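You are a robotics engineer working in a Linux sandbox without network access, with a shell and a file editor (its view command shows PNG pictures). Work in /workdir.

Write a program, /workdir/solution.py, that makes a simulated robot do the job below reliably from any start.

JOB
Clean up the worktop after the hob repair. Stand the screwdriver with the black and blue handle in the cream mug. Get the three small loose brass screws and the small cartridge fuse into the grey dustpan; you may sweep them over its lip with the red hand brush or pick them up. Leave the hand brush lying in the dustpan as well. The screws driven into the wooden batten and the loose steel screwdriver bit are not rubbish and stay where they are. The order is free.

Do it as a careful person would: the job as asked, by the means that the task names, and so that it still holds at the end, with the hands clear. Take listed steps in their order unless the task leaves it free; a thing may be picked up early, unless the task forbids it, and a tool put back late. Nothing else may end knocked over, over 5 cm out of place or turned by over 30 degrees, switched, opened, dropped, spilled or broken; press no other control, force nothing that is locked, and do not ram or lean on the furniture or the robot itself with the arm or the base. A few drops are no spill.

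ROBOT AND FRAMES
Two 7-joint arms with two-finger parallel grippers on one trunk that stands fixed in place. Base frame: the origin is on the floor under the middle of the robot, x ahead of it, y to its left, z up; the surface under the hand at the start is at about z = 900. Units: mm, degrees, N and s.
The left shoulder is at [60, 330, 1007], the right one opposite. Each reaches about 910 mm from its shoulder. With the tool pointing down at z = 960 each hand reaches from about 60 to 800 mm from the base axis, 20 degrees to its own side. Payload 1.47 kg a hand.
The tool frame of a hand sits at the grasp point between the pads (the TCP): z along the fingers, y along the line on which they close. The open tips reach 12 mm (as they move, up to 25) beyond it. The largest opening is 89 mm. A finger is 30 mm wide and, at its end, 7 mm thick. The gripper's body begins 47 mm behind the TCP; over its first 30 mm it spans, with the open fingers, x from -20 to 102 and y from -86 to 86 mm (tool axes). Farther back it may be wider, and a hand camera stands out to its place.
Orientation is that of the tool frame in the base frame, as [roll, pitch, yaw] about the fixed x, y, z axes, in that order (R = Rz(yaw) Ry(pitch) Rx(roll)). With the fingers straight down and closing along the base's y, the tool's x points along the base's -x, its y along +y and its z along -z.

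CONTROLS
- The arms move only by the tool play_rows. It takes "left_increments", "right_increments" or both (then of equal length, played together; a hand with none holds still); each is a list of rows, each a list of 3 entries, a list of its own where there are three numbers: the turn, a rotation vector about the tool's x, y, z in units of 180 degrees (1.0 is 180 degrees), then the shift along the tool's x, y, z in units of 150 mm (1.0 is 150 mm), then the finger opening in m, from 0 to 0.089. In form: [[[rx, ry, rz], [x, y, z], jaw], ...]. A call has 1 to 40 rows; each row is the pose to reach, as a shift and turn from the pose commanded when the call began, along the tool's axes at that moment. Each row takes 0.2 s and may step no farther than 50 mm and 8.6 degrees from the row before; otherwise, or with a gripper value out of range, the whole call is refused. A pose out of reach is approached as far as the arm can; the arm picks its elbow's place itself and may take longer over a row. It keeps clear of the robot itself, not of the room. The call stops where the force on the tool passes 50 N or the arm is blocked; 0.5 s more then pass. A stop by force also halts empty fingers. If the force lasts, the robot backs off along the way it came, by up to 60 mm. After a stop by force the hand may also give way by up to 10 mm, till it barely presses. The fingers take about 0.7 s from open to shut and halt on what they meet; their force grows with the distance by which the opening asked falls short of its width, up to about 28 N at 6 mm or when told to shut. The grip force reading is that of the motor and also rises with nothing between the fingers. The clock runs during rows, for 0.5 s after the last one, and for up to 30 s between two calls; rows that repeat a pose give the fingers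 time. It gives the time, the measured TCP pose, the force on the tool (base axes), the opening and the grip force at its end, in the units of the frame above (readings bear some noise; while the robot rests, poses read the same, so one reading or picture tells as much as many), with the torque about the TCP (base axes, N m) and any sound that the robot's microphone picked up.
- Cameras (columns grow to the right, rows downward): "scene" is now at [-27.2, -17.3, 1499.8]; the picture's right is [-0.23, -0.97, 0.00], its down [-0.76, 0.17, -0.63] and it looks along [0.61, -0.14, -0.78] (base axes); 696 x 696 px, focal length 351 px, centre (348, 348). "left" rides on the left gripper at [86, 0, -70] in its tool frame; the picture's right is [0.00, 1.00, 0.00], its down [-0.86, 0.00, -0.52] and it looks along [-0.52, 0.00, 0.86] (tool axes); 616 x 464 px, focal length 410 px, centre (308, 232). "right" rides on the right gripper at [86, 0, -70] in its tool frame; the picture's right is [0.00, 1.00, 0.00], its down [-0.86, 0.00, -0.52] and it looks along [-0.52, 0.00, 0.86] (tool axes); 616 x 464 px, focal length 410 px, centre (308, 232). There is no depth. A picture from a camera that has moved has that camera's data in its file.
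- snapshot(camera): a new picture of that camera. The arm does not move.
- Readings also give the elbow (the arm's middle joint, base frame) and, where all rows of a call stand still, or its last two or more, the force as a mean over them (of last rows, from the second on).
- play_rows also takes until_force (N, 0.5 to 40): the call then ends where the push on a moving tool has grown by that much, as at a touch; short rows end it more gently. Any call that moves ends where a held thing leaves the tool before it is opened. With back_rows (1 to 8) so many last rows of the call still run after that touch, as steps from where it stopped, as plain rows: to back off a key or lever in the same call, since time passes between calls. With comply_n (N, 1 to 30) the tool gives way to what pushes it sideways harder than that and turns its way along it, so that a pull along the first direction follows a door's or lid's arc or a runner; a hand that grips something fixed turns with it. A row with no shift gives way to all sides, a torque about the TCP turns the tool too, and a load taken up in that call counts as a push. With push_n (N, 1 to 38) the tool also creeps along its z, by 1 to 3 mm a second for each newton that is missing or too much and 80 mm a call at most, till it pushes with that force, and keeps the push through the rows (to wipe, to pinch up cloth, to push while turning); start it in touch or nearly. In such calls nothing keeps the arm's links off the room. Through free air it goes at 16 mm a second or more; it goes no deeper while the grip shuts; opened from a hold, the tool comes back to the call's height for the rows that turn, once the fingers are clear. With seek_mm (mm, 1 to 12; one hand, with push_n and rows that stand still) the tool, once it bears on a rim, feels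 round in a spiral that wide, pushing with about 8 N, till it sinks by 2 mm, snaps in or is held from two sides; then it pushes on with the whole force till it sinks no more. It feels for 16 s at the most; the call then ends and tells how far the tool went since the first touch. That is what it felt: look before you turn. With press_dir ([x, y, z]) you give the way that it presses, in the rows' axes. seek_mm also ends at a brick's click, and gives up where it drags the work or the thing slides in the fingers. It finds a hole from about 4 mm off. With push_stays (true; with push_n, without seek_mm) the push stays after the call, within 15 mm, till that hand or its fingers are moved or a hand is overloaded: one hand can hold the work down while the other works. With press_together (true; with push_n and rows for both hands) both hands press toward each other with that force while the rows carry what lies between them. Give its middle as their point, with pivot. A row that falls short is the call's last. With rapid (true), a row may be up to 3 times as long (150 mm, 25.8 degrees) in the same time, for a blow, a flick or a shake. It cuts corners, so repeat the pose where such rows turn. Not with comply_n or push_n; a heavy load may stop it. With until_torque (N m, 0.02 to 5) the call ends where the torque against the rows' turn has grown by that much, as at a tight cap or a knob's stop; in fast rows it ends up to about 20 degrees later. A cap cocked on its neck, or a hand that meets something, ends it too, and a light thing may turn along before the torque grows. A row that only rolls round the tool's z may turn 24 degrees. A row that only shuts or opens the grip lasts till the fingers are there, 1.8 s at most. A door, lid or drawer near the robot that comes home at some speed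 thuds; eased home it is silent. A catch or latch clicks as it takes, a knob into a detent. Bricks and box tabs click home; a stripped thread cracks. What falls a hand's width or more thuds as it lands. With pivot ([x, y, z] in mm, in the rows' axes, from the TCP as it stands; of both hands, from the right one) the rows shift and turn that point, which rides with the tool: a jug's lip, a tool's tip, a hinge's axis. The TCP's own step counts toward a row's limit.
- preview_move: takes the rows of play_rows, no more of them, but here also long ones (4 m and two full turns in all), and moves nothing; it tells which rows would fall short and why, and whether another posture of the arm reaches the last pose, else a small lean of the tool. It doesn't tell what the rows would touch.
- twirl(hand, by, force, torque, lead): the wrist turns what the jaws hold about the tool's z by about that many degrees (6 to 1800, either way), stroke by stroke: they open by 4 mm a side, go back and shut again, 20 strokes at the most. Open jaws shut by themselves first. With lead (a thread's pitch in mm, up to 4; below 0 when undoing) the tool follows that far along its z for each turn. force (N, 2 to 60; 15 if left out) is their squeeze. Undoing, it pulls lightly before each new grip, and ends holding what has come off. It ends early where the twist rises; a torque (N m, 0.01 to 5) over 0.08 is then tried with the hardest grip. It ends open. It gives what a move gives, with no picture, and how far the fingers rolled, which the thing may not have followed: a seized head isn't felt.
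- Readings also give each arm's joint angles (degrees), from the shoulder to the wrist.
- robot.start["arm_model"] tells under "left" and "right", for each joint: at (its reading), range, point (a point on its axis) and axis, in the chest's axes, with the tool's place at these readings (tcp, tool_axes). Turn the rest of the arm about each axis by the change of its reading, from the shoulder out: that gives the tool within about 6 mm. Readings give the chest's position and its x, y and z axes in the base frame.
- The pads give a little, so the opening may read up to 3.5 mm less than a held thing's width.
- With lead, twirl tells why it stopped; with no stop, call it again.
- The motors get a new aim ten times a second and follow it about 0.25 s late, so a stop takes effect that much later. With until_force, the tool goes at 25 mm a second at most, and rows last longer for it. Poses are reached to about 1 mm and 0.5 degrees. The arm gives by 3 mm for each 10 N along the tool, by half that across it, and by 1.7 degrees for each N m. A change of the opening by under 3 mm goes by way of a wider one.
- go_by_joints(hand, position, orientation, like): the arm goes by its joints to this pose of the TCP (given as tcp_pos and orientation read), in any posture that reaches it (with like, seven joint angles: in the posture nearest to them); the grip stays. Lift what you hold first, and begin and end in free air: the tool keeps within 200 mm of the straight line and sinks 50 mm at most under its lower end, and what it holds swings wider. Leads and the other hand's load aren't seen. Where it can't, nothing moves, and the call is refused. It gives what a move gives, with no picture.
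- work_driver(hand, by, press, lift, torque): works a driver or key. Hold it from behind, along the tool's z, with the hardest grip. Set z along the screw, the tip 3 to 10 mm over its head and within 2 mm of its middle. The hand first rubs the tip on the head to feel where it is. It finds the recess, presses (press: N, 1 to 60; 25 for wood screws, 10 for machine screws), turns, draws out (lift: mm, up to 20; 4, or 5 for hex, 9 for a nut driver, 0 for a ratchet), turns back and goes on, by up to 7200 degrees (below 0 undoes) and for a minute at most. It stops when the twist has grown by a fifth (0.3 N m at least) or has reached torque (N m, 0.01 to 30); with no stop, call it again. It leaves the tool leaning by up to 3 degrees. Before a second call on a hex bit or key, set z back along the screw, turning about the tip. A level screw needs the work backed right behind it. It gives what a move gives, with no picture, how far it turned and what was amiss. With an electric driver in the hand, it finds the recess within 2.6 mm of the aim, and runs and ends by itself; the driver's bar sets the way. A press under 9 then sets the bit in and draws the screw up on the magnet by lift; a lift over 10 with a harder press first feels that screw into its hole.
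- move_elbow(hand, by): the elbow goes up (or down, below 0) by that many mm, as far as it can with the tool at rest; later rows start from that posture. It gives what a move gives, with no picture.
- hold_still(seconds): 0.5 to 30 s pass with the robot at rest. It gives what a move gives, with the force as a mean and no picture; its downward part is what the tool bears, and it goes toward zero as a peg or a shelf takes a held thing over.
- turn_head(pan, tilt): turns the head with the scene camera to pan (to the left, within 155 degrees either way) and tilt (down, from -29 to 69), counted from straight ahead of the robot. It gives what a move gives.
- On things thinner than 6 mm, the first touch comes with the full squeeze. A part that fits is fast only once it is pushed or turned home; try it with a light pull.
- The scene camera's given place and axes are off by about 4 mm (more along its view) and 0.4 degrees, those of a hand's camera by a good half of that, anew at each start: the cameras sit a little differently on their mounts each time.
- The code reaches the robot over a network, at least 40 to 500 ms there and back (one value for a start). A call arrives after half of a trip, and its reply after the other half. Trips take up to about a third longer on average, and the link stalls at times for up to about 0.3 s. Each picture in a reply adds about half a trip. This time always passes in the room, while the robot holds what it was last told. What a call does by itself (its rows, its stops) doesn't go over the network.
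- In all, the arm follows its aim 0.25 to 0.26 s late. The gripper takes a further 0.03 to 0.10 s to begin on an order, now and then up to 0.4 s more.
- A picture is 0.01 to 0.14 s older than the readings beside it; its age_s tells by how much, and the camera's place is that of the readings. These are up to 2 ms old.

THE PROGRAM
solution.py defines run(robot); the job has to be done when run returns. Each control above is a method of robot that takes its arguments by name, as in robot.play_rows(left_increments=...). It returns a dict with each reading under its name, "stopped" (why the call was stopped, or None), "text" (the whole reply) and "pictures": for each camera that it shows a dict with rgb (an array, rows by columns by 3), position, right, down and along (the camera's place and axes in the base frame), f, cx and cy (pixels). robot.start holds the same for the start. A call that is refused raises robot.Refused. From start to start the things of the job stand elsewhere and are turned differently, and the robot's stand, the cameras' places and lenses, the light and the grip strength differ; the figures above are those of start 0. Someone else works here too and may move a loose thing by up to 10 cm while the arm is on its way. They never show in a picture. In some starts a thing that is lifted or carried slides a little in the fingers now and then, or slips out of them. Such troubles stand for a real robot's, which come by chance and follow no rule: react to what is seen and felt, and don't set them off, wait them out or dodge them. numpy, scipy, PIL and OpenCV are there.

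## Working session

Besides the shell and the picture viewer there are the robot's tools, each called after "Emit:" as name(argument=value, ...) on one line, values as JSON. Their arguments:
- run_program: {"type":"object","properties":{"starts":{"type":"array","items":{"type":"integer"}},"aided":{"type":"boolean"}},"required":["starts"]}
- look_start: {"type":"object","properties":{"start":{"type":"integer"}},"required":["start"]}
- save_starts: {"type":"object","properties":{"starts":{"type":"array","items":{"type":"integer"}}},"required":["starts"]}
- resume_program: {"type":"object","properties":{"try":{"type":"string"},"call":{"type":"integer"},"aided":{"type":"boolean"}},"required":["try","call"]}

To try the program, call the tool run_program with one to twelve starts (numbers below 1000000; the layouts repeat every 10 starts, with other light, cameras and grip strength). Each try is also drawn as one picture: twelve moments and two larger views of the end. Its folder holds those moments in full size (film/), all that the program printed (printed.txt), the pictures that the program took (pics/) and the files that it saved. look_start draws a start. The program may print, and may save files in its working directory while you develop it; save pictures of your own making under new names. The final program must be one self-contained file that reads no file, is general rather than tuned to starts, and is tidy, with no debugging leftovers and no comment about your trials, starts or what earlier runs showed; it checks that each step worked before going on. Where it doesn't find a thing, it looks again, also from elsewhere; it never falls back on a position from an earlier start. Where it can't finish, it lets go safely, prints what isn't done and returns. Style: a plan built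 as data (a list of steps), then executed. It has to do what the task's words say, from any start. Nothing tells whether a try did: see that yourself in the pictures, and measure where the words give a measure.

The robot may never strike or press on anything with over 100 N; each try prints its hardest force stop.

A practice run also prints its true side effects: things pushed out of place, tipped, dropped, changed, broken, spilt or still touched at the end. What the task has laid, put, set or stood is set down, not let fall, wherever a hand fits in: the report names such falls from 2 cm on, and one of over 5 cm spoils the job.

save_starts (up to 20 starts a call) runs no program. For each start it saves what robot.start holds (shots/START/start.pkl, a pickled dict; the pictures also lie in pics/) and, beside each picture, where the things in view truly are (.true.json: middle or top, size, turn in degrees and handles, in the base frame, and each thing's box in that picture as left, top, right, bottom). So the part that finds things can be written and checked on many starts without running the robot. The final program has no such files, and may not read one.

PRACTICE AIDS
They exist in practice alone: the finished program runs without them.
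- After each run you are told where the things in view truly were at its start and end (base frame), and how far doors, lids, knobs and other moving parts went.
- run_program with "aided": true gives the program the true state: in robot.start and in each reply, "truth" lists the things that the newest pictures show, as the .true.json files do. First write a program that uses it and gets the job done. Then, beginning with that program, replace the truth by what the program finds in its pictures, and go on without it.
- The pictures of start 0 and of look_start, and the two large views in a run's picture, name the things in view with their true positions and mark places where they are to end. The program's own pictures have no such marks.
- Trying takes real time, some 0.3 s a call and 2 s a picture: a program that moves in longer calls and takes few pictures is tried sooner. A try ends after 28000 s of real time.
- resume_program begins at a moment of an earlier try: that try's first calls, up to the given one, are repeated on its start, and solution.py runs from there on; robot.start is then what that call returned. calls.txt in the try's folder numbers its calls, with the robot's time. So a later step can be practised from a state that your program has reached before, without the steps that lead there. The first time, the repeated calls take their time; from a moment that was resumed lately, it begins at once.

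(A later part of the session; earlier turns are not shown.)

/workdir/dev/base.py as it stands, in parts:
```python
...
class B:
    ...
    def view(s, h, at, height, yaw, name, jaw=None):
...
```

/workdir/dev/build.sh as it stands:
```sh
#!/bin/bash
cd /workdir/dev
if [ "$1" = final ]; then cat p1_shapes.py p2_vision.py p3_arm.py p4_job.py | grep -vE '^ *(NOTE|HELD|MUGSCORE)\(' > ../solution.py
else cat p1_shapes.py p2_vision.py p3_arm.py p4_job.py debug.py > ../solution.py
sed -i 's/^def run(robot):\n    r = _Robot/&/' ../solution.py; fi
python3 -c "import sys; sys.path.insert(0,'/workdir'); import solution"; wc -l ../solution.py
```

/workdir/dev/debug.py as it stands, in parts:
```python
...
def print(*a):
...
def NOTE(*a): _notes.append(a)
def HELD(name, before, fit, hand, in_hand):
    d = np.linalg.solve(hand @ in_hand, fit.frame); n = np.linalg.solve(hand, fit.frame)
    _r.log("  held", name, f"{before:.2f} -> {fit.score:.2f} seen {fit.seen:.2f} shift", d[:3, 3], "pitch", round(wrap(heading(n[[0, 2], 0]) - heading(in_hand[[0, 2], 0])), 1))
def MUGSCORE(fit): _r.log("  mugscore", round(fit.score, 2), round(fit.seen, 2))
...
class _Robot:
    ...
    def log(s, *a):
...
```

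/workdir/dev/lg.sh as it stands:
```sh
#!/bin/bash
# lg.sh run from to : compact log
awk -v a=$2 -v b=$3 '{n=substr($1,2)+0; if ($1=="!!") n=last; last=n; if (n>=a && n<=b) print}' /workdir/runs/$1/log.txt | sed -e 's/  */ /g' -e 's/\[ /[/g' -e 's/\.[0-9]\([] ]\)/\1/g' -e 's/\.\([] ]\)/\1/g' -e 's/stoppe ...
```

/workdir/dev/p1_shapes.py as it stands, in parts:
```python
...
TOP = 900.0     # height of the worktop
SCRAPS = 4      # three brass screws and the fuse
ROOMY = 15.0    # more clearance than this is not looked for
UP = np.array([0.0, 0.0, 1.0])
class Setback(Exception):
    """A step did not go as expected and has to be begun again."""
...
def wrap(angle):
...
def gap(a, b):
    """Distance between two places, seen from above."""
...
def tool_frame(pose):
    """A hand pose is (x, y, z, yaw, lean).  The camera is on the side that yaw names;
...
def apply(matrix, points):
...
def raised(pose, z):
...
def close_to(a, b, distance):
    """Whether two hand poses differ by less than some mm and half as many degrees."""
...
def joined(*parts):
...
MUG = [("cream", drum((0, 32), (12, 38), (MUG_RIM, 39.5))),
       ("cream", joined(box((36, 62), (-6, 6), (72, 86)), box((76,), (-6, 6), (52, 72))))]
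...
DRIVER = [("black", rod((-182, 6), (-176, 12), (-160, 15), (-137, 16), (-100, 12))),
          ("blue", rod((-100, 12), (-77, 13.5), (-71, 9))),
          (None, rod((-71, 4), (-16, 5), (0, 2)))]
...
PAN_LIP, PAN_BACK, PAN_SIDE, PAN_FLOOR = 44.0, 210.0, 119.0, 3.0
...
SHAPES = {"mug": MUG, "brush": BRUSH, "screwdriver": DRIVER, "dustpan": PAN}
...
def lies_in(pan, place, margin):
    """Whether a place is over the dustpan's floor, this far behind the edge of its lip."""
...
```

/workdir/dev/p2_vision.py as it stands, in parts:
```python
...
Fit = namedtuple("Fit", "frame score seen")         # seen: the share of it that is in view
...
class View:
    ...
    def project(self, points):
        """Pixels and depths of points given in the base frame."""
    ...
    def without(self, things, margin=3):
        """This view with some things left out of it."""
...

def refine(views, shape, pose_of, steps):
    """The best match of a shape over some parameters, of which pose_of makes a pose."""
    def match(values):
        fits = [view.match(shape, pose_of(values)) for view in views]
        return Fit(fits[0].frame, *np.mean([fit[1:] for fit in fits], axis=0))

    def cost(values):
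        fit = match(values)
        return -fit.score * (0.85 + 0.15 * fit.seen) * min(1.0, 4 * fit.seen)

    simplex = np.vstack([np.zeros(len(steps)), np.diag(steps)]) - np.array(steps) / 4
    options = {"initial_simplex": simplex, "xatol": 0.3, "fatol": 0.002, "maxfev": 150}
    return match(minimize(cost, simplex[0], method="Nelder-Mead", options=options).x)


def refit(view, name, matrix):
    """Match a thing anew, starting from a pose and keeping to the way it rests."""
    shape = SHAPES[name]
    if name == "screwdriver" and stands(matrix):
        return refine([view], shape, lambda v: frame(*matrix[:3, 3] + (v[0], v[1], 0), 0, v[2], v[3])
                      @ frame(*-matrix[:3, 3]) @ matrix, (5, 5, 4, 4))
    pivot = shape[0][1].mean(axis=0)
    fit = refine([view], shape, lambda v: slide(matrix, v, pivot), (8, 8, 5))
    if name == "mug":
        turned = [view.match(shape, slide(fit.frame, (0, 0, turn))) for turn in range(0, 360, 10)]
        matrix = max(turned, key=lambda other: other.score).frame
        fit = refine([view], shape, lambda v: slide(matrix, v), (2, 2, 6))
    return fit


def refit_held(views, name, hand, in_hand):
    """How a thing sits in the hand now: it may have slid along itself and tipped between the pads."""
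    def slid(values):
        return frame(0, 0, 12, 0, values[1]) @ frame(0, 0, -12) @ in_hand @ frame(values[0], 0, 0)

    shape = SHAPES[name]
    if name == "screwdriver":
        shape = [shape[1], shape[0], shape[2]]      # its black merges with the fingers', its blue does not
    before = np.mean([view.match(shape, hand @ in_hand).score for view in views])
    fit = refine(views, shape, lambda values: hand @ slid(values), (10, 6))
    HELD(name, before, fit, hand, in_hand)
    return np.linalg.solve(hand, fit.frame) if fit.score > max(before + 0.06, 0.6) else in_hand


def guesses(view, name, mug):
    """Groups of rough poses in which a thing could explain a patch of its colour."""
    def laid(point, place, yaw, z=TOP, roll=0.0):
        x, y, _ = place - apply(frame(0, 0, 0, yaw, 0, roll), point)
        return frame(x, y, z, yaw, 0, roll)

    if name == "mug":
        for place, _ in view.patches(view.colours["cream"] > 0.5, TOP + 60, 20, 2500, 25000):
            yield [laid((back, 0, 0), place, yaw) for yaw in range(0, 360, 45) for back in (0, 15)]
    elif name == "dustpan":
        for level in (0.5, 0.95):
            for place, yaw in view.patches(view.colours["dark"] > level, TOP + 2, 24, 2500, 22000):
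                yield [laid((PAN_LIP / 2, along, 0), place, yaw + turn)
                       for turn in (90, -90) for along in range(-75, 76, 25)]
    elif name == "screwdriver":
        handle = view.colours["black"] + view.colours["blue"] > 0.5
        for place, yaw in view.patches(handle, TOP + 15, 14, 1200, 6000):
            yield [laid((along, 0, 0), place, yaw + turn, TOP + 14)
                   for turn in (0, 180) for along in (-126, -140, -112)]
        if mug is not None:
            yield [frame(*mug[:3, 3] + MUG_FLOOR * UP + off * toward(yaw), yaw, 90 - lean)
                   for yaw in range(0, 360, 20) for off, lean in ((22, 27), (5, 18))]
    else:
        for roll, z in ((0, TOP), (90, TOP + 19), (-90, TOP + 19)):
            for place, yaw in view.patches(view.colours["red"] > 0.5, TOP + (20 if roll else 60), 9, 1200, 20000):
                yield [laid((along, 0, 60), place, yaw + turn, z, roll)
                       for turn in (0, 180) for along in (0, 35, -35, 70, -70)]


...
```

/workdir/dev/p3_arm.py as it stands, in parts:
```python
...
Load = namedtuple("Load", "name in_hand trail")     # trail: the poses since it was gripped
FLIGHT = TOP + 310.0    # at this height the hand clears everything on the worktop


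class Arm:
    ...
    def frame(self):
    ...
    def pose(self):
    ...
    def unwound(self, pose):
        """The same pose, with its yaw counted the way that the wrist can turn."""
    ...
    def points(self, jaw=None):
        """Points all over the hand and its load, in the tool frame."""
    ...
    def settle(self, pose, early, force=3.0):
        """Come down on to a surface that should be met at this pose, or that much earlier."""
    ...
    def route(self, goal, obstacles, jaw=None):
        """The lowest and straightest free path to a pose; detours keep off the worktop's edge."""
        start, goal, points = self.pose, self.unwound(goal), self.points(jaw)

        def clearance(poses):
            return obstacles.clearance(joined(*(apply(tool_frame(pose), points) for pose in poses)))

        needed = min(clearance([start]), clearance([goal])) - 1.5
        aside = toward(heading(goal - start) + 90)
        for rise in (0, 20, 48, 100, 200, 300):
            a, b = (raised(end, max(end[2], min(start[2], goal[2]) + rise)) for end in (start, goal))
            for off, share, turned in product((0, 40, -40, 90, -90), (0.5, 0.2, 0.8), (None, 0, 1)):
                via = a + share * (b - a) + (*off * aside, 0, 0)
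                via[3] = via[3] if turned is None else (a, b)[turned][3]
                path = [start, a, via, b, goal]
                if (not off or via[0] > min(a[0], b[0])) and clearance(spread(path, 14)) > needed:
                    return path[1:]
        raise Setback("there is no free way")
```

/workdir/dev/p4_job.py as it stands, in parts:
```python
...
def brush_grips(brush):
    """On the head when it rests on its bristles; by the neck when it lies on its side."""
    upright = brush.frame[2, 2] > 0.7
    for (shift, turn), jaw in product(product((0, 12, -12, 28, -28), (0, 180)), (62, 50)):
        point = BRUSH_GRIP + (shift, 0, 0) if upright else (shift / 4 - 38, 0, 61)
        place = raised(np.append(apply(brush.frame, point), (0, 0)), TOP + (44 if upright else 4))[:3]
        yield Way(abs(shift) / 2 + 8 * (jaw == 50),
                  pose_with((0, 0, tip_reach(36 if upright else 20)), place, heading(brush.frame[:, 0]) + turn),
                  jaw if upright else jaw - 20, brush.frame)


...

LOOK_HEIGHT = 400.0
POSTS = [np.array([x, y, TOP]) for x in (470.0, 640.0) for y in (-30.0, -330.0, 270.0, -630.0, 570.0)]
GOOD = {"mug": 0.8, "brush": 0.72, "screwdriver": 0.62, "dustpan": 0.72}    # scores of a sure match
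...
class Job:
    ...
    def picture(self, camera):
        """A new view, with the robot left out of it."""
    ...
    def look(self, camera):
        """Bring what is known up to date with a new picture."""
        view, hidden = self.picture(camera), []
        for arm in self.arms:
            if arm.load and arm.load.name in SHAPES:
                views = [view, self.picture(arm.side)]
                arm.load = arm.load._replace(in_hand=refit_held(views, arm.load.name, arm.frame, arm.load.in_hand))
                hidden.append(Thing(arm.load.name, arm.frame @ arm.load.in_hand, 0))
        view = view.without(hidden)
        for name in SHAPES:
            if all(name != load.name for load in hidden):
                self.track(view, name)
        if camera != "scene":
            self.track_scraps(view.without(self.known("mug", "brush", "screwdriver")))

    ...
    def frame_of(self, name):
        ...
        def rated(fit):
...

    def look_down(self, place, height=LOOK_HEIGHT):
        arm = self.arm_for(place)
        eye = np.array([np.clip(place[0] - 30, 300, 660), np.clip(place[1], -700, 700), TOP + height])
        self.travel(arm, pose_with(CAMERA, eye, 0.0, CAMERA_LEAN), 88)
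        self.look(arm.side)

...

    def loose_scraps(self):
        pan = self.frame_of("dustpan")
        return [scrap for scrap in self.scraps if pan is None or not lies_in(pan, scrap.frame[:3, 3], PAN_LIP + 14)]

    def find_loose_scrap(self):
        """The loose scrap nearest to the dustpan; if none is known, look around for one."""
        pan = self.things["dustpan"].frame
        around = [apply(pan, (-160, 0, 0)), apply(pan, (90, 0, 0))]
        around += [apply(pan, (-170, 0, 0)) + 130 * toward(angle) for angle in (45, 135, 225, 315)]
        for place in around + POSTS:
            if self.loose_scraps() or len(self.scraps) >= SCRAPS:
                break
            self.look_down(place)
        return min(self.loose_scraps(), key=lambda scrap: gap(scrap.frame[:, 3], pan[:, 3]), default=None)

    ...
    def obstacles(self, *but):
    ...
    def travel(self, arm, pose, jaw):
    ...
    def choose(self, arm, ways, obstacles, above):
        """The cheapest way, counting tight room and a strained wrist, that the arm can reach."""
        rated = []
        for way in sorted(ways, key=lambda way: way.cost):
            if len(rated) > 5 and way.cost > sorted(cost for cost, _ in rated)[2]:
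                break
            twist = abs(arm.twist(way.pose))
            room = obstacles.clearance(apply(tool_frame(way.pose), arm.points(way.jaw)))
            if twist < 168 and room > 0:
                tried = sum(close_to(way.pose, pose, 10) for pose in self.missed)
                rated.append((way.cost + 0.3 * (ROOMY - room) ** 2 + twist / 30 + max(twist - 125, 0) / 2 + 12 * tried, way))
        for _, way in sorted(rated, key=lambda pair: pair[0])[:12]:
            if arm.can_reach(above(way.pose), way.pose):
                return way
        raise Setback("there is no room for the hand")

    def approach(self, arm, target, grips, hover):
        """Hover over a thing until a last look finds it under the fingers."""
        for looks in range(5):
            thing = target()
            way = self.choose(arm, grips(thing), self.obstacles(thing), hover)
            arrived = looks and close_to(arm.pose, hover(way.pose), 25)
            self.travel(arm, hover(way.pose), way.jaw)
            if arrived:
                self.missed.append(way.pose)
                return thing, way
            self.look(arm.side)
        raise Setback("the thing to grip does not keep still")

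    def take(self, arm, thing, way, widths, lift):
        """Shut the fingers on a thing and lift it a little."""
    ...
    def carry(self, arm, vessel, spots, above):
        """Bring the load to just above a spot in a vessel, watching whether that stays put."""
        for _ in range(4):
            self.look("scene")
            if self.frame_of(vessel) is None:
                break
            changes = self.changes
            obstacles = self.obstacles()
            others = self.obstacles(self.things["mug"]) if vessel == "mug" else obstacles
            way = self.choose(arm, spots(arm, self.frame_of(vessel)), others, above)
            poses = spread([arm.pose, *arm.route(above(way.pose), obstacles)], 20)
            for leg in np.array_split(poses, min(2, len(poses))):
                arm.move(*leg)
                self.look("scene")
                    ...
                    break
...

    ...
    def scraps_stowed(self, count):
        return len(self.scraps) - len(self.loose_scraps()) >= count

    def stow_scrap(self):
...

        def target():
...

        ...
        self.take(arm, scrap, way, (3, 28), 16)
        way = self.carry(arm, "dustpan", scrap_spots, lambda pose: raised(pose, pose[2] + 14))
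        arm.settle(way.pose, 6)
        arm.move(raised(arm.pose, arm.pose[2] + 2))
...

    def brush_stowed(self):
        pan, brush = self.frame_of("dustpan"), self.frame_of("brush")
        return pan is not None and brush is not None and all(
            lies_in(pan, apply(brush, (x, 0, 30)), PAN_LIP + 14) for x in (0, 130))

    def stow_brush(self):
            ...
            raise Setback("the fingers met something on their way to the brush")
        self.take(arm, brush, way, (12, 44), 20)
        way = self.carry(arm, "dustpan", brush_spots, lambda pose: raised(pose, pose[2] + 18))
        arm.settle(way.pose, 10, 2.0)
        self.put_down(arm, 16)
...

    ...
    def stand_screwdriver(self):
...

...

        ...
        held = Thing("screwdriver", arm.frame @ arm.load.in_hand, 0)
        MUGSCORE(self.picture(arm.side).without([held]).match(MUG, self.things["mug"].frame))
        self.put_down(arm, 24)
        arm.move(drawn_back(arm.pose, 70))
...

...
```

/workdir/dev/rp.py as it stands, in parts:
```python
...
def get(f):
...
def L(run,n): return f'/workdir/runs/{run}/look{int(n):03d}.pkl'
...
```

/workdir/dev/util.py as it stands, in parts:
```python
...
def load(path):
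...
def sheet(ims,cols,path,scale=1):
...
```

```bash
cd /workdir/dev && cat > t4.py <<'EOF'
from rp import *
import re,os
runs=[os.path.basename(p) for p in sorted(glob.glob('/workdir/runs/010_*'))]
for name,tn in (('screwdriver','bit screwdriver'),('brush','hand brush')):
  for run in runs:
    ns=[int(m) for m in re.findall(r'\[(\d+) \d+s\]\s+held '+name,open(f'/workdir/runs/{run}/log.txt').read())]
    out=[]
    for n in ns:
        d=pickle.load(open(L(run,n),'rb')); a=[a for a in d['arms'] if a[3]]
        if not a: continue
        a=a[0]; t=[t for t in d['truth'] if t['name']==tn]
        if not t: continue
        t=t[0]
        out.append(f"{apply(np.linalg.inv(a[1]),t['centre']).round(1)} t{t['tilt']} w{a[2]}")
    print(name[:3],run[4:],' | '.join(out))
print(t)
EOF
python3 t4.py
```

```text
scr start1011 [29.8  0.3 27.9] t92 w31.7 | [28.8  0.7 30.2] t132 w31.7 | [28.7  0.4 30.2] t170 w31.7
scr start2022 [33.8 -1.6 27.8] t92 w32.0 | [33.4 -1.5 27.4] t132 w32.0 | [33.6 -1.3 27.8] t167 w32.0
scr start30033 [30.6  0.6 28.6] t92 w31.5 | [31.5 -0.5 28.6] t130 w31.5 | [31.3 -0.1 28.5] t168 w31.5
scr start4044 [30.7  1.8 29.3] t92 w32.1 | [30.8  0.7 29.7] t130 w32.1 | [31.3  1.2 29. ] t168 w32.1
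scr start505055 [33.4 -1.6 27.1] t92 w31.7 | [33.4 -1.2 27.6] t129 w31.7 | [33.  -0.8 27.6] t168 w31.7
scr start6066 [35.2 -0.  30.1] t92 w31.4 | [34.9  0.1 29.3] t130 w31.4 | [35.4  0.3 29.3] t167 w31.4
scr start77777 [35.4  1.7 28.3] t92 w32.1 | [30.7  0.3 31.1] t136 w31.6 | [27.8  0.5 30.9] t174 w31.6
scr start888 [32.9 -0.8 28.6] t92 w31.8 | [32.7 -1.6 28.3] t130 w31.8 | [32.2 -0.6 28.3] t168 w31.8
bru start1011 [-37.1  -0.3  29.7] t0 w35.9 | [-36.7   0.   29.6] t0 w35.9 | [-36.5  -0.1  29.4] t0 w35.9
bru start2022 [44.2  0.1 29.1] t0 w36.0 | [45.2 -0.5 29.2] t0 w36.0 | [44.9 -0.1 28.8] t0 w36.0
bru start30033 [41.3  0.4 30.3] t1 w35.8 | [42.3 -0.4 31.4] t0 w35.8 | [41.9  0.2 31.4] t0 w35.8
bru start4044 [42.4  0.2 28.7] t0 w36.1 | [41.8 -0.4 29.6] t0 w36.1 | [41.4 -0.8 29.8] t0 w36.1
bru start505055 [41.2  0.6 28.9] t1 w35.9 | [41.2  0.3 29.5] t2 w35.9 | [41.4 -0.9 29.9] t2 w35.9
bru start6066 [42.5 -0.1 27.3] t1 w36.1 | [42.3  0.3 27.5] t1 w36.1 | [42.2  0.3 28.9] t1 w36.1
bru start77777 [44.   0.1 29.4] t1 w36.1 | [44.3 -0.1 28.8] t0 w36.1 | [43.9 -0.1 36.8] t1 w36.1
bru start888 [41.7  0.  30. ] t0 w36.2 | [41.9 -0.9 30.8] t0 w36.2 | [41.6 -0.3 30.5] t0 w36.2
{'name': 'hand brush', 'centre': [489.0, -366.0, 959.0], 'size': [284.0, 36.0, 78.0], 'yaw': -180.0, 'tilt': 0, 'foot_top_z': [920.0, 998.0], 'handles': [[574.0, -366.0, 983.0]]}
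```

```bash
cd /workdir/runs && grep -c TRUTH 009*/log.txt 010*/log.txt | tr '\n' ' '; echo; grep -E "TRUTH (mug|dustpan)" 009*/log.txt 010*/log.txt | cut -c1-120 | head -20; grep -h "!!" 009*/log.txt 010*/log.txt | grep -v "Done\|END" | sort | uniq -c; ls 010_start888; cat 010_start888/printed.txt | head; tail -5 010_start888/calls.txt
```

```text
009_start1/log.txt:33 009_start10/log.txt:34 009_start2/log.txt:34 009_start3/log.txt:31 009_start4/log.txt:34 009_start5/log.txt:33 009_start6/log.txt:34 009_start7/log.txt:33 009_start8/log.txt:33 009_start9/log.txt:39 010_start1011/log.txt:31 010_start2022/log.txt:32 010_start30033/log.txt:37 010_start4044/log.txt:32 010_start505055/log.txt:33 010_start6066/log.txt:37 010_start77777/log.txt:35 010_start888/log.txt:32 
010_start77777/log.txt:[136 202s]     TRUTH mug [534. 129. 947.] 158.0 0
      3 !! Setback: no loose screw or fuse was found
      1 !! Setback: the left arm fell short
      2 !! Setback: the mug was not found
      4 !! Setback: the thing to grip does not keep still
calls.txt
film
film.png
log.txt
look003.pkl
look005.pkl
look007.pkl
look009.pkl
look012.pkl
look015.pkl
look022.pkl
look025.pkl
look027.pkl
look033.pkl
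look036.pkl
look043.pkl
look046.pkl
look048.pkl
look054.pkl
look057.pkl
look063.pkl
look066.pkl
look068.pkl
look074.pkl
look077.pkl
look083.pkl
look086.pkl
look088.pkl
look094.pkl
look096.pkl
look099.pkl
look104.pkl
look105.pkl
look108.pkl
look109.pkl
look111.pkl
look112.pkl
look118.pkl
look120.pkl
look123.pkl
look126.pkl
look131.pkl
look132.pkl
look135.pkl
look136.pkl
look138.pkl
look139.pkl
look142.pkl
look147.pkl
look149.pkl
look151.pkl
look153.pkl
look156.pkl
look158.pkl
pics
printed.txt
solution.py
END calls 159 time 268.9 cpu 32
155 262.1 s play_rows
156 262.4 s snapshot
157 265.1 s play_rows
158 265.3 s snapshot
159 268.9 s play_rows
```

```bash
cd /workdir/dev && python3 rp.py 010_start888:96,123
```

```text
(no output)
```

View /workdir/dev/v.png

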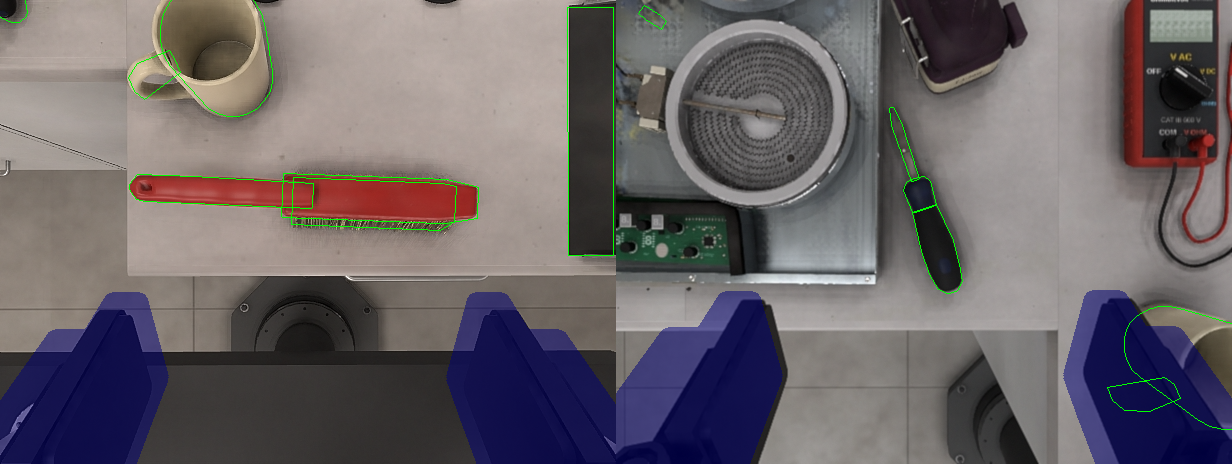

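```bash
cd /workdir/dev && ./lg.sh 010_start77777 116 150 170; python3 - <<'EOF'
import pickle,glob
for f in sorted(glob.glob('/workdir/runs/010_start77777/look*.pkl')):
    d=pickle.load(open(f,'rb'))
    print(f[-7:-4],[ (t['centre'],t['yaw']) for t in d['truth'] or [] if t['name']=='mug'],end='; ')
EOF
```

```text
[116 172s] rows right 4 [423 -369 1195] [-180 -31 0] w 87 q [20 -46 -16 127 -16 67 7] 
[117 172s] look right mug[532 136]176b3 drv[630 307]19b4 pan[440 -355]-90b4 brush[500 -372]-180b4 f[370 -434] s[415 -432] s[462 -432] s[512 -430] s[812 571]
[117 172s] == inspect mug
[118 175s] rows right 6 [329 -487 1249] [-180 -0 -20] w 87 q [13 -25 -26 89 -12 113 4] 
[119 179s] rows left 10 [464 139 1196] [179 -31 0 ] w 88 q [8 -26 18 114 -6 63 27] 
[120 179s] look left mug[533 137]176b3 drv[630 307]19b4 pan[440 -355]-90b4 brush[500 -372]-180b4 f[370 -434] s[415 -432] s[462 -432] s[512 -430] s[812 571]
[120 179s] == inspect drv
[121 182s] rows left 6 [562 304 1195] [179 -31 0 ] w 88 q [3 -17 0 109 -2 57 4] 
[122 182s] look left mug[533 137]176b3 drv[629 308]20b4 pan[440 -355]-90b4 brush[500 -372]-180b4 s[811 571] f[370 -434] s[415 -432] s[462 -432] s[512 -430]
[123 182s] choose [584 292 930 19 20 ] jaw 54 cost 0
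[124 185s] rows left 6 [549 280 1034] [-179 -20 19] w 53 q [0 -10 9 123 -10 50 34] 
[125 185s] look left mug[533 137]176b3 drv[628 308 ]19b2 pan[440 -355]-90b4 brush[500 -372]-180b4 s[811 571] f[370 -434] s[415 -432] s[462 -432] s[512 -430]
[126 185s] choose [583 292 930 18 20 ] jaw 54 cost 0
[127 191s] rows left 23 [581 293 929] [-179 -20 18] w 53 q [-1 2 7 128 -16 33 36] 
[128 193s] rows left 1 [582 293 929] [-180 -20 18] w 32 q [-1 2 7 128 -15 33 36] 
[129 194s] rows left 3 [581 294 973] [-179 -19 18] w 32 q [-1 -2 8 124 -12 40 33] 
[129 194s] TRUTH bit drv [623 306 959] 106 92
[131 194s] held drv 0.47 -> 0.49 seen 0.50 shift [1 0 12 ] pitch -5.0
[131 194s] look scene mug[533 137]176b3 pan[440 -355]-90b4 brush[500 -372]-180b4 s[811 571] f[370 -434] s[415 -432] s[462 -432] s[512 -430]
[132 194s] choose [551 134 1045 90 -56 ] jaw 54 cost 14.0
[133 199s] rows left 14 [592 191 1072] [179 20 56] w 31 q [0 23 9 70 15 95 66] 
[133 199s] TRUTH bit drv [603 206 1034] 136 136
[135 199s] held drv 0.58 -> 0.76 seen 0.61 shift [-6 -0 -8] pitch 4.0
[135 199s] look scene mug[533 137]176b3 pan[440 -355]-90b4 brush[500 -372]-180b4 s[811 571] f[370 -434] s[415 -432] s[462 -432] s[512 -430]
[136 202s] rows left 13 [550 105 1155] [-179 56 90] w 31 q [-7 3 11 100 57 80 82] 
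[136 202s] TRUTH bit drv [551 94 1115] 165 174
[136 202s] TRUTH mug [534 129 947] 158 0
[138 202s] held drv 0.77 -> 0.80 seen 0.97 shift [-1 -0 -9] pitch 4.4
[138 202s] look scene mug[533 137]176b3 pan[440 -355]-90b4 brush[500 -372]-180b4 s[811 571] f[370 -434] s[415 -432] s[462 -432] s[512 -430]
[139 208s] rows left 20 [552 132 1061 ] [179 56 89] w 31 q [-8 5 10 110 58 75 69] 
[139 208s] TRUTH bit drv [552 122 1021] 165 174
[140 211s] rows left 21 [552 132 1046] [-179 56 90] w 31 q [-8 6 10 111 59 74 68]  TOUCH 
[140 211s] TRUTH bit drv [552 122 1006] 165 173
[141 211s] mugscore 0.78 0.37
[142 212s] rows left 1 [552 132 1046] [-179 56 90] w 55 q [-8 6 10 111 59 74 68] 
[142 212s] TRUTH bit drv [551 103 993] 169 149
[143 213s] rows left 2 [550 189 1086] [179 56 89] w 55 q [-12 4 6 107 56 83 69] 
[144 215s] rows left 4 [550 189 1209] [-179 56 90] w 55 q [-13 4 5 89 55 95 83] 
[144 215s] == inspect drv
[145 219s] rows left 16 [485 124 1194] [-179 -31 -0] w 87 q [14 -20 14 110 -11 62 32] 
[146 219s] look left mug[535 132]159b3 pan[440 -355]-90b4 brush[500 -372]-180b4 drv[553 107]92b3 s[811 571] f[370 -434] s[415 -432] s[462 -432] s[512 -430]
[146 219s] == take_stock
[147 223s] rows left 11 [329 487 1247] [179 0 20 ] w 87 q [2 -23 -21 90 -8 112 0] 
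[148 223s] look scene mug[535 132]159b3 pan[440 -355]-90b4 brush[500 -372]-180b4 drv[553 107]92b3 s[811 571] f[370 -434] s[415 -432] s[462 -432] s[512 -430]
[148 223s] == inspect drv
[149 227s] rows left 12 [484 111 1196 ] [-179 -31 -0] w 87 q [11 -20 18 109 -10 63 33] 
[150 227s] look left mug[534 132]158b3 pan[440 -355]-90b4 brush[500 -372]-180b4 drv[552 107]91b3 s[811 571] f[370 -434] s[415 -432] s[462 -432] s[512 -430]
[150 227s] == inspect mugTraceback (most recent call last):
  File "<stdin>", line 4, in <module>
KeyError: 'centre'
```

```bash
cd /workdir/dev && python3 - <<'EOF'
import re
def sub(f,a,b):
    s=open(f).read(); assert s.count(a)==1,(f,a,s.count(a)); open(f,'w').write(s.replace(a,b))
# vision: single view refine, own-camera refit
sub('p2_vision.py','''def refine(views, shape, pose_of, steps):
    """The best match of a shape over some parameters, of which pose_of makes a pose."""
    def match(values):
        fits = [view.match(shape, pose_of(values)) for view in views]
        return Fit(fits[0].frame, *np.mean([fit[1:] for fit in fits], axis=0))

    def cost(values):
        fit = match(values)
''','''def refine(view, shape, pose_of, steps):
    """The best match of a shape over some parameters, of which pose_of makes a pose."""
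    def cost(values):
        fit = view.match(shape, pose_of(values))
''')
sub('p2_vision.py','''    return match(minimize(cost, simplex[0], method="Nelder-Mead", options=options).x)''',
'''    return view.match(shape, pose_of(minimize(cost, simplex[0], method="Nelder-Mead", options=options).x))''')
s=open('p2_vision.py').read().replace('refine([view],','refine(view,')
a=s.index('def refit_held'); b=s.index('def guesses')
s=s[:a]+'''def refit_held(view, hand, in_hand):
    """How the screwdriver sits in the hand now, from its blue collar in that hand's camera:
    it may have slid along itself and tipped between the pads."""
    def slid(values):
        along, tipped, across = values
        return hand @ frame(0, across, 12, 0, tipped) @ frame(0, 0, -12) @ in_hand @ frame(along, 0, 0)

    fit = refine(view, [DRIVER[1], DRIVER[0]], slid, (10, 8, 2))
    HELD(fit, hand, in_hand)
    return np.linalg.solve(hand, fit.frame) if fit.score > 0.75 else in_hand


'''+s[b:]
open('p2_vision.py','w').write(s)

sub('p3_arm.py','''        start, goal, points = self.pose, self.unwound(goal), self.points(jaw)

        def clearance(poses):
            return obstacles.clearance(joined(*(apply(tool_frame(pose), points) for pose in poses)))
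''','''        start, goal, points = self.pose, self.unwound(goal), self.points(jaw)
        sag = SAG if self.load and self.load.name in SHAPES else 0.0

        def clearance(poses):
            return obstacles.clearance(joined(*(apply(tool_frame(pose), points) for pose in poses)) - sag * UP)
''')
sub('p3_arm.py','''FLIGHT = TOP + 310.0    # at this height the hand clears everything on the worktop
''','''FLIGHT = TOP + 310.0    # at this height the hand clears everything on the worktop
SAG = 22.0              # a long thing may sink this far when it slides in the fingers
''')

sub('p4_job.py','''            if arm.load and arm.load.name in SHAPES:
                views = [view, self.picture(arm.side)]
                arm.load = arm.load._replace(in_hand=refit_held(views, arm.load.name, arm.frame, arm.load.in_hand))
                hidden.append''','''            if arm.load and arm.load.name == "screwdriver":
                in_hand = refit_held(self.picture(arm.side), arm.frame, arm.load.in_hand)
                if np.linalg.norm((in_hand - arm.load.in_hand)[:3, 3]) > 9:
                    arm.load = arm.load._replace(in_hand=in_hand)
                    self.changes += 1
            if arm.load and arm.load.name in SHAPES:
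                hidden.append''')
sub('p4_job.py','''        for looks in range(5):
            thing = target()
            way = self.choose(arm, grips(thing), self.obstacles(thing), hover)
            arrived = looks and close_to(arm.pose, hover(way.pose), 25)
            self.travel(arm, hover(way.pose), way.jaw)
            if arrived:
                self.missed.append(way.pose)
                return thing, way
            self.look(arm.side)
''','''        before = None
        for _ in range(5):
            thing = target()
            way = self.choose(arm, grips(thing), self.obstacles(thing), hover)
            self.travel(arm, hover(way.pose), way.jaw)
            if before and gap(before.frame[:, 3], thing.frame[:, 3]) < 20:
                self.missed.append(way.pose)
                return thing, way
            before = thing
            self.look(arm.side)
''')
sub('p4_job.py','''                tried = sum(close_to(way.pose, pose, 10) for pose in self.missed)
                rated.append((way.cost + 0.3 * (ROOMY - room) ** 2 + twist / 30 + max(twist - 125, 0) / 2 + 12 * tried, way))
''','''                cost = way.cost + 0.3 * (ROOMY - room) ** 2 + twist / 30 + max(twist - 125, 0) / 2
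                cost += 12 * sum(close_to(way.pose, pose, 10) for pose in self.missed)
                cost += 8 * (abs(wrap(way.pose[3] - arm.pose[3])) > 45 and gap(way.pose, arm.pose) < 30)
                rated.append((cost, way))
''')
sub('p4_job.py','''        for _ in range(4):
            self.look("scene")
            if self.frame_of(vessel) is None:''','''        self.look("scene")
        for _ in range(7):
            if self.frame_of(vessel) is None:''')
sub('p4_job.py','np.array_split(poses, min(2, len(poses)))','np.array_split(poses, len(poses) // 9 + 1)')
sub('p4_job.py','TOP + (44 if upright else 4)','TOP + (36 if upright else 4)')
sub('p4_job.py','''        self.take(arm, brush, way, (12, 44), 20)
        way = self.carry(arm, "dustpan", brush_spots, lambda pose: raised(pose, pose[2] + 18))
        arm.settle(way.pose, 10, 2.0)''','''        self.take(arm, brush, way, (12, 44), 32)
        way = self.carry(arm, "dustpan", brush_spots, lambda pose: raised(pose, pose[2] + 32))
        arm.settle(way.pose, SAG, 2.0)''')
sub('p4_job.py','''        way = self.carry(arm, "dustpan", scrap_spots, lambda pose: raised(pose, pose[2] + 14))
        arm.settle(way.pose, 6)''','''        way = self.carry(arm, "dustpan", scrap_spots, lambda pose: raised(pose, pose[2] + 16))
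        arm.settle(way.pose, 10)''')
sub('p4_job.py','''        MUGSCORE(self.picture(arm.side).without([held]).match(MUG, self.things["mug"].frame))
''','''        around = self.picture(arm.side).without([held]).match(MUG, self.things["mug"].frame)
        MUGSCORE(around)
        if around.score < 0.45:
            raise Setback("the screwdriver met something, but the mug is not around it")
''')
sub('p4_job.py','''    def loose_scraps(self):
        pan = self.frame_of("dustpan")
        return [scrap for scrap in self.scraps if pan is None or not lies_in(pan, scrap.frame[:3, 3], PAN_LIP + 14)]
''','''    def is_stowed(self, place):
        pan = self.frame_of("dustpan")
        return pan is not None and lies_in(pan, place, PAN_LIP + 14)

    def loose_scraps(self):
        pan = self.things["dustpan"].frame
        return [scrap for scrap in self.scraps
                if not self.is_stowed(scrap.frame[:3, 3]) and gap(scrap.frame[:, 3], pan[:, 3]) < SCRAP_RANGE]
''')
sub('p4_job.py','''            if self.loose_scraps() or len(self.scraps) >= SCRAPS:''','''            if self.loose_scraps() or self.scraps_stowed(SCRAPS):''')
sub('p4_job.py','''        return len(self.scraps) - len(self.loose_scraps()) >= count''','''        return sum(self.is_stowed(scrap.frame[:3, 3]) for scrap in self.scraps) >= count''')
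sub('p4_job.py','''        pan, brush = self.frame_of("dustpan"), self.frame_of("brush")
        return pan is not None and brush is not None and all(
            lies_in(pan, apply(brush, (x, 0, 30)), PAN_LIP + 14) for x in (0, 130))''','''        brush = self.frame_of("brush")
        return brush is not None and all(self.is_stowed(apply(brush, (x, 0, 30))) for x in (0, 130))''')
sub('p4_job.py','''LOOK_HEIGHT = 400.0
''','''LOOK_HEIGHT = 400.0     # of a hand camera over the worktop
SCRAP_RANGE = 500.0     # around the dustpan: as far as the arm that fills it can also pick up
''')
sub('p4_job.py','def look_down(self, place, height=LOOK_HEIGHT):','def look_down(self, place):')
sub('p4_job.py','TOP + height])','TOP + LOOK_HEIGHT])')
sub('debug.py','''def HELD(name, before, fit, hand, in_hand):''','''def HELD(fit, hand, in_hand):''')
sub('debug.py','''_r.log("  held", name, f"{before:.2f} -> {fit.score:.2f}''','''_r.log("  held", f"{fit.score:.2f}''')
EOF
./build.sh
cat > t5.py <<'EOF'
# false scraps in saved runs
import pickle,glob,sys,numpy as np,collections
for run in sorted(glob.glob('/workdir/runs/'+sys.argv[1])):
    T=[];F=collections.Counter()
    ds=[pickle.load(open(f,'rb')) for f in sorted(glob.glob(run+'/look*.pkl'))]
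    for d in ds: T+=[t['centre'][:2] for t in d['truth'] or [] if t['name'] in('case screw','13 amp fuse') and 'centre' in t]
    for d in ds:
        for n,fr,b in d['scraps']:
            if np.linalg.norm(np.array(T)-fr[:2,3],axis=1).min()>12: F[n,tuple((fr[:2,3]/10).round().astype(int)*10)]+=1
    print(run[14:],[(k[0],int(k[1][0]),int(k[1][1]),v) for k,v in F.items()])
EOF
python3 t5.py '0[01][90]_*'
```

```text
1184 ../solution.py
009_start1 []
009_start10 []
009_start2 []
009_start3 [('fuse', 530, 230, 1), ('fuse', 420, 130, 28)]
009_start4 []
009_start5 []
009_start6 [('screw', 800, 510, 31), ('fuse', 380, 130, 6), ('fuse', 540, 340, 2)]
009_start7 []
009_start8 [('fuse', 480, 180, 11), ('screw', 660, -460, 2)]
009_start9 [('screw', 560, -370, 7)]
010_start1011 []
010_start2022 []
010_start30033 [('fuse', 710, -410, 34)]
010_start4044 [('screw', 810, 550, 15)]
010_start505055 [('screw', 860, 510, 49), ('fuse', 420, 120, 31), ('fuse', 710, -520, 19), ('fuse', 700, -510, 15)]
010_start6066 [('screw', 760, 540, 25)]
010_start77777 [('screw', 810, 570, 49)]
010_start888 [('fuse', 470, 610, 49), ('screw', 800, 560, 15)]
```

```bash
cd /workdir/dev && cat > t6.py <<'EOF'
# rerun scrap finder on all saved hand-camera looks: false and missed
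from rp import *
import collections,os
ims=[];miss=[];nt=0;feat=[]
for run in sorted(sum((glob.glob('/workdir/runs/'+p) for p in sys.argv[1:]),[])):
    fs=sorted(glob.glob(run+'/look*.pkl'))
    for f in fs:
        d=pickle.load(open(f,'rb'))
        if d['camera']=='scene' or any(a[3] for a in d['arms']) or not d['truth']: continue
        T=[t['centre'][:2] for t in d['truth'] if t['name'] in('case screw','13 amp fuse') and 'centre' in t]
        bad=[n for n in d['notes'] if (not T or np.linalg.norm(np.array(T)-n[0][:2],axis=1).min()>12) and n[1]>0.8 and n[2]>6 and n[4][0]<3 and n[3]<.55]
        for n in d['notes']:
            if T and np.linalg.norm(np.array(T)-n[0][:2],axis=1).min()<8: feat.append((n[1],n[2],n[3],*n[4],n[5]))
        if not bad: continue
        d,v=get(f)
        for n in bad:
            px=v.project(n[0]+(0,0,4))[0]; im=cv2.getRectSubPix(d['rgb'],(100,100),tuple(map(float,px))); im=cv2.resize(im,(200,200))
            cv2.circle(im,(100,100),25,(0,255,0),1); cv2.putText(im,f"{len(ims)} {n[0][0]:.0f},{n[0][1]:.0f}",(2,12),0,.45,(255,255,0)); ims.append(im)
            print(len(ims)-1,run[14:],f[-7:-4],n[0][:2].round(),np.round([n[1],n[2],n[3],*n[4],n[5]],2),'r',round(gap(n[0],v.eye)/(v.eye[2]-900),2))
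print(np.percentile(feat,(0,1,5,50,95,99,100),axis=0).round(2))
if ims: sheet(ims[:36],6,'v.png')
EOF
python3 t6.py '009_*' '010_*'
```

```text
0 009_start3 005 [531. 225.] [  0.87   6.56   0.48   2.33   4.95 126.42] r 0.42
1 009_start3 009 [417. 126.] [  0.97   9.35   0.52   2.31   6.93 172.48] r 0.16
2 009_start3 099 [416. 128.] [  0.97  14.67   0.54   2.87   7.45 230.3 ] r 0.17
3 009_start6 005 [803. 513.] [ 0.85  7.35  0.21  1.89  2.81 79.87] r 0.81
4 009_start6 096 [379. 127.] [ 0.98  6.24  0.42  2.16  3.71 88.69] r 0.41
5 009_start6 141 [544. 336.] [  0.91   6.59   0.46   1.06   9.32 118.58] r 0.72
6 009_start8 119 [479. 177.] [  0.82   6.03   0.45   1.88   5.22 114.17] r 0.43
7 009_start8 148 [ 657. -461.] [  0.8   13.57   0.28   2.65   6.98 165.62] r 0.52
8 009_start9 196 [ 558. -368.] [  1.    26.11   0.23   2.1    4.68 160.72] r 0.67
9 009_start9 240 [ 558. -369.] [  1.    27.81   0.22   2.09   4.68 164.64] r 0.67
10 009_start9 299 [ 558. -368.] [  1.    27.11   0.2    2.07   4.54 162.19] r 0.66
11 010_start30033 053 [ 709. -412.] [  0.82  10.97   0.47   2.16   3.15 102.9 ] r 0.85
12 010_start4044 123 [813. 554.] [  0.8    8.58   0.24   2.14   3.69 111.23] r 0.82
13 010_start505055 005 [860. 513.] [  0.82  14.01   0.25   2.07   7.27 167.09] r 0.84
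14 010_start505055 009 [419. 121.] [ 0.97  6.4   0.39  2.06  3.83 88.2 ] r 0.32
15 010_start505055 054 [ 709. -516.] [  0.8   10.92   0.47   2.15   3.18 102.9 ] r 0.88
16 010_start505055 097 [416. 125.] [ 0.96  6.13  0.43  2.07  3.68 85.75] r 0.32
17 010_start505055 119 [ 702. -507.] [  0.81   9.84   0.33   2.04   4.65 116.62] r 0.52
18 010_start505055 124 [860. 513.] [  0.85  13.22   0.27   2.28   7.59 168.07] r 0.84
19 010_start6066 178 [764. 540.] [ 0.81  6.64  0.14  1.67  3.67 80.85] r 0.83
20 010_start77777 005 [813. 572.] [  0.82  12.64   0.22   1.69   5.42 126.91] r 0.86
21 010_start77777 122 [811. 572.] [  0.82  14.33   0.21   2.02   5.94 155.33] r 0.85
22 010_start888 005 [467. 605.] [  0.98  11.07   0.29   2.87   7.1  226.87] r 0.8
23 010_start888 123 [804. 559.] [ 0.81  7.56  0.16  1.82  2.68 76.93] r 0.82
[[  0.75   7.51   0.12   1.65   3.74  94.08]
 [  0.87   9.16   0.15   1.73   4.01 106.33]
 [  0.99  11.08   0.17   1.8    4.2  122.08]
 [  1.    26.04   0.21   2.04   4.73 166.6 ]
 [  1.    37.11   0.45   2.34   5.56 192.01]
 [  1.    41.01   0.48   2.51   6.13 212.66]
 [  1.    45.08   0.49   2.64   6.34 226.87]]
```

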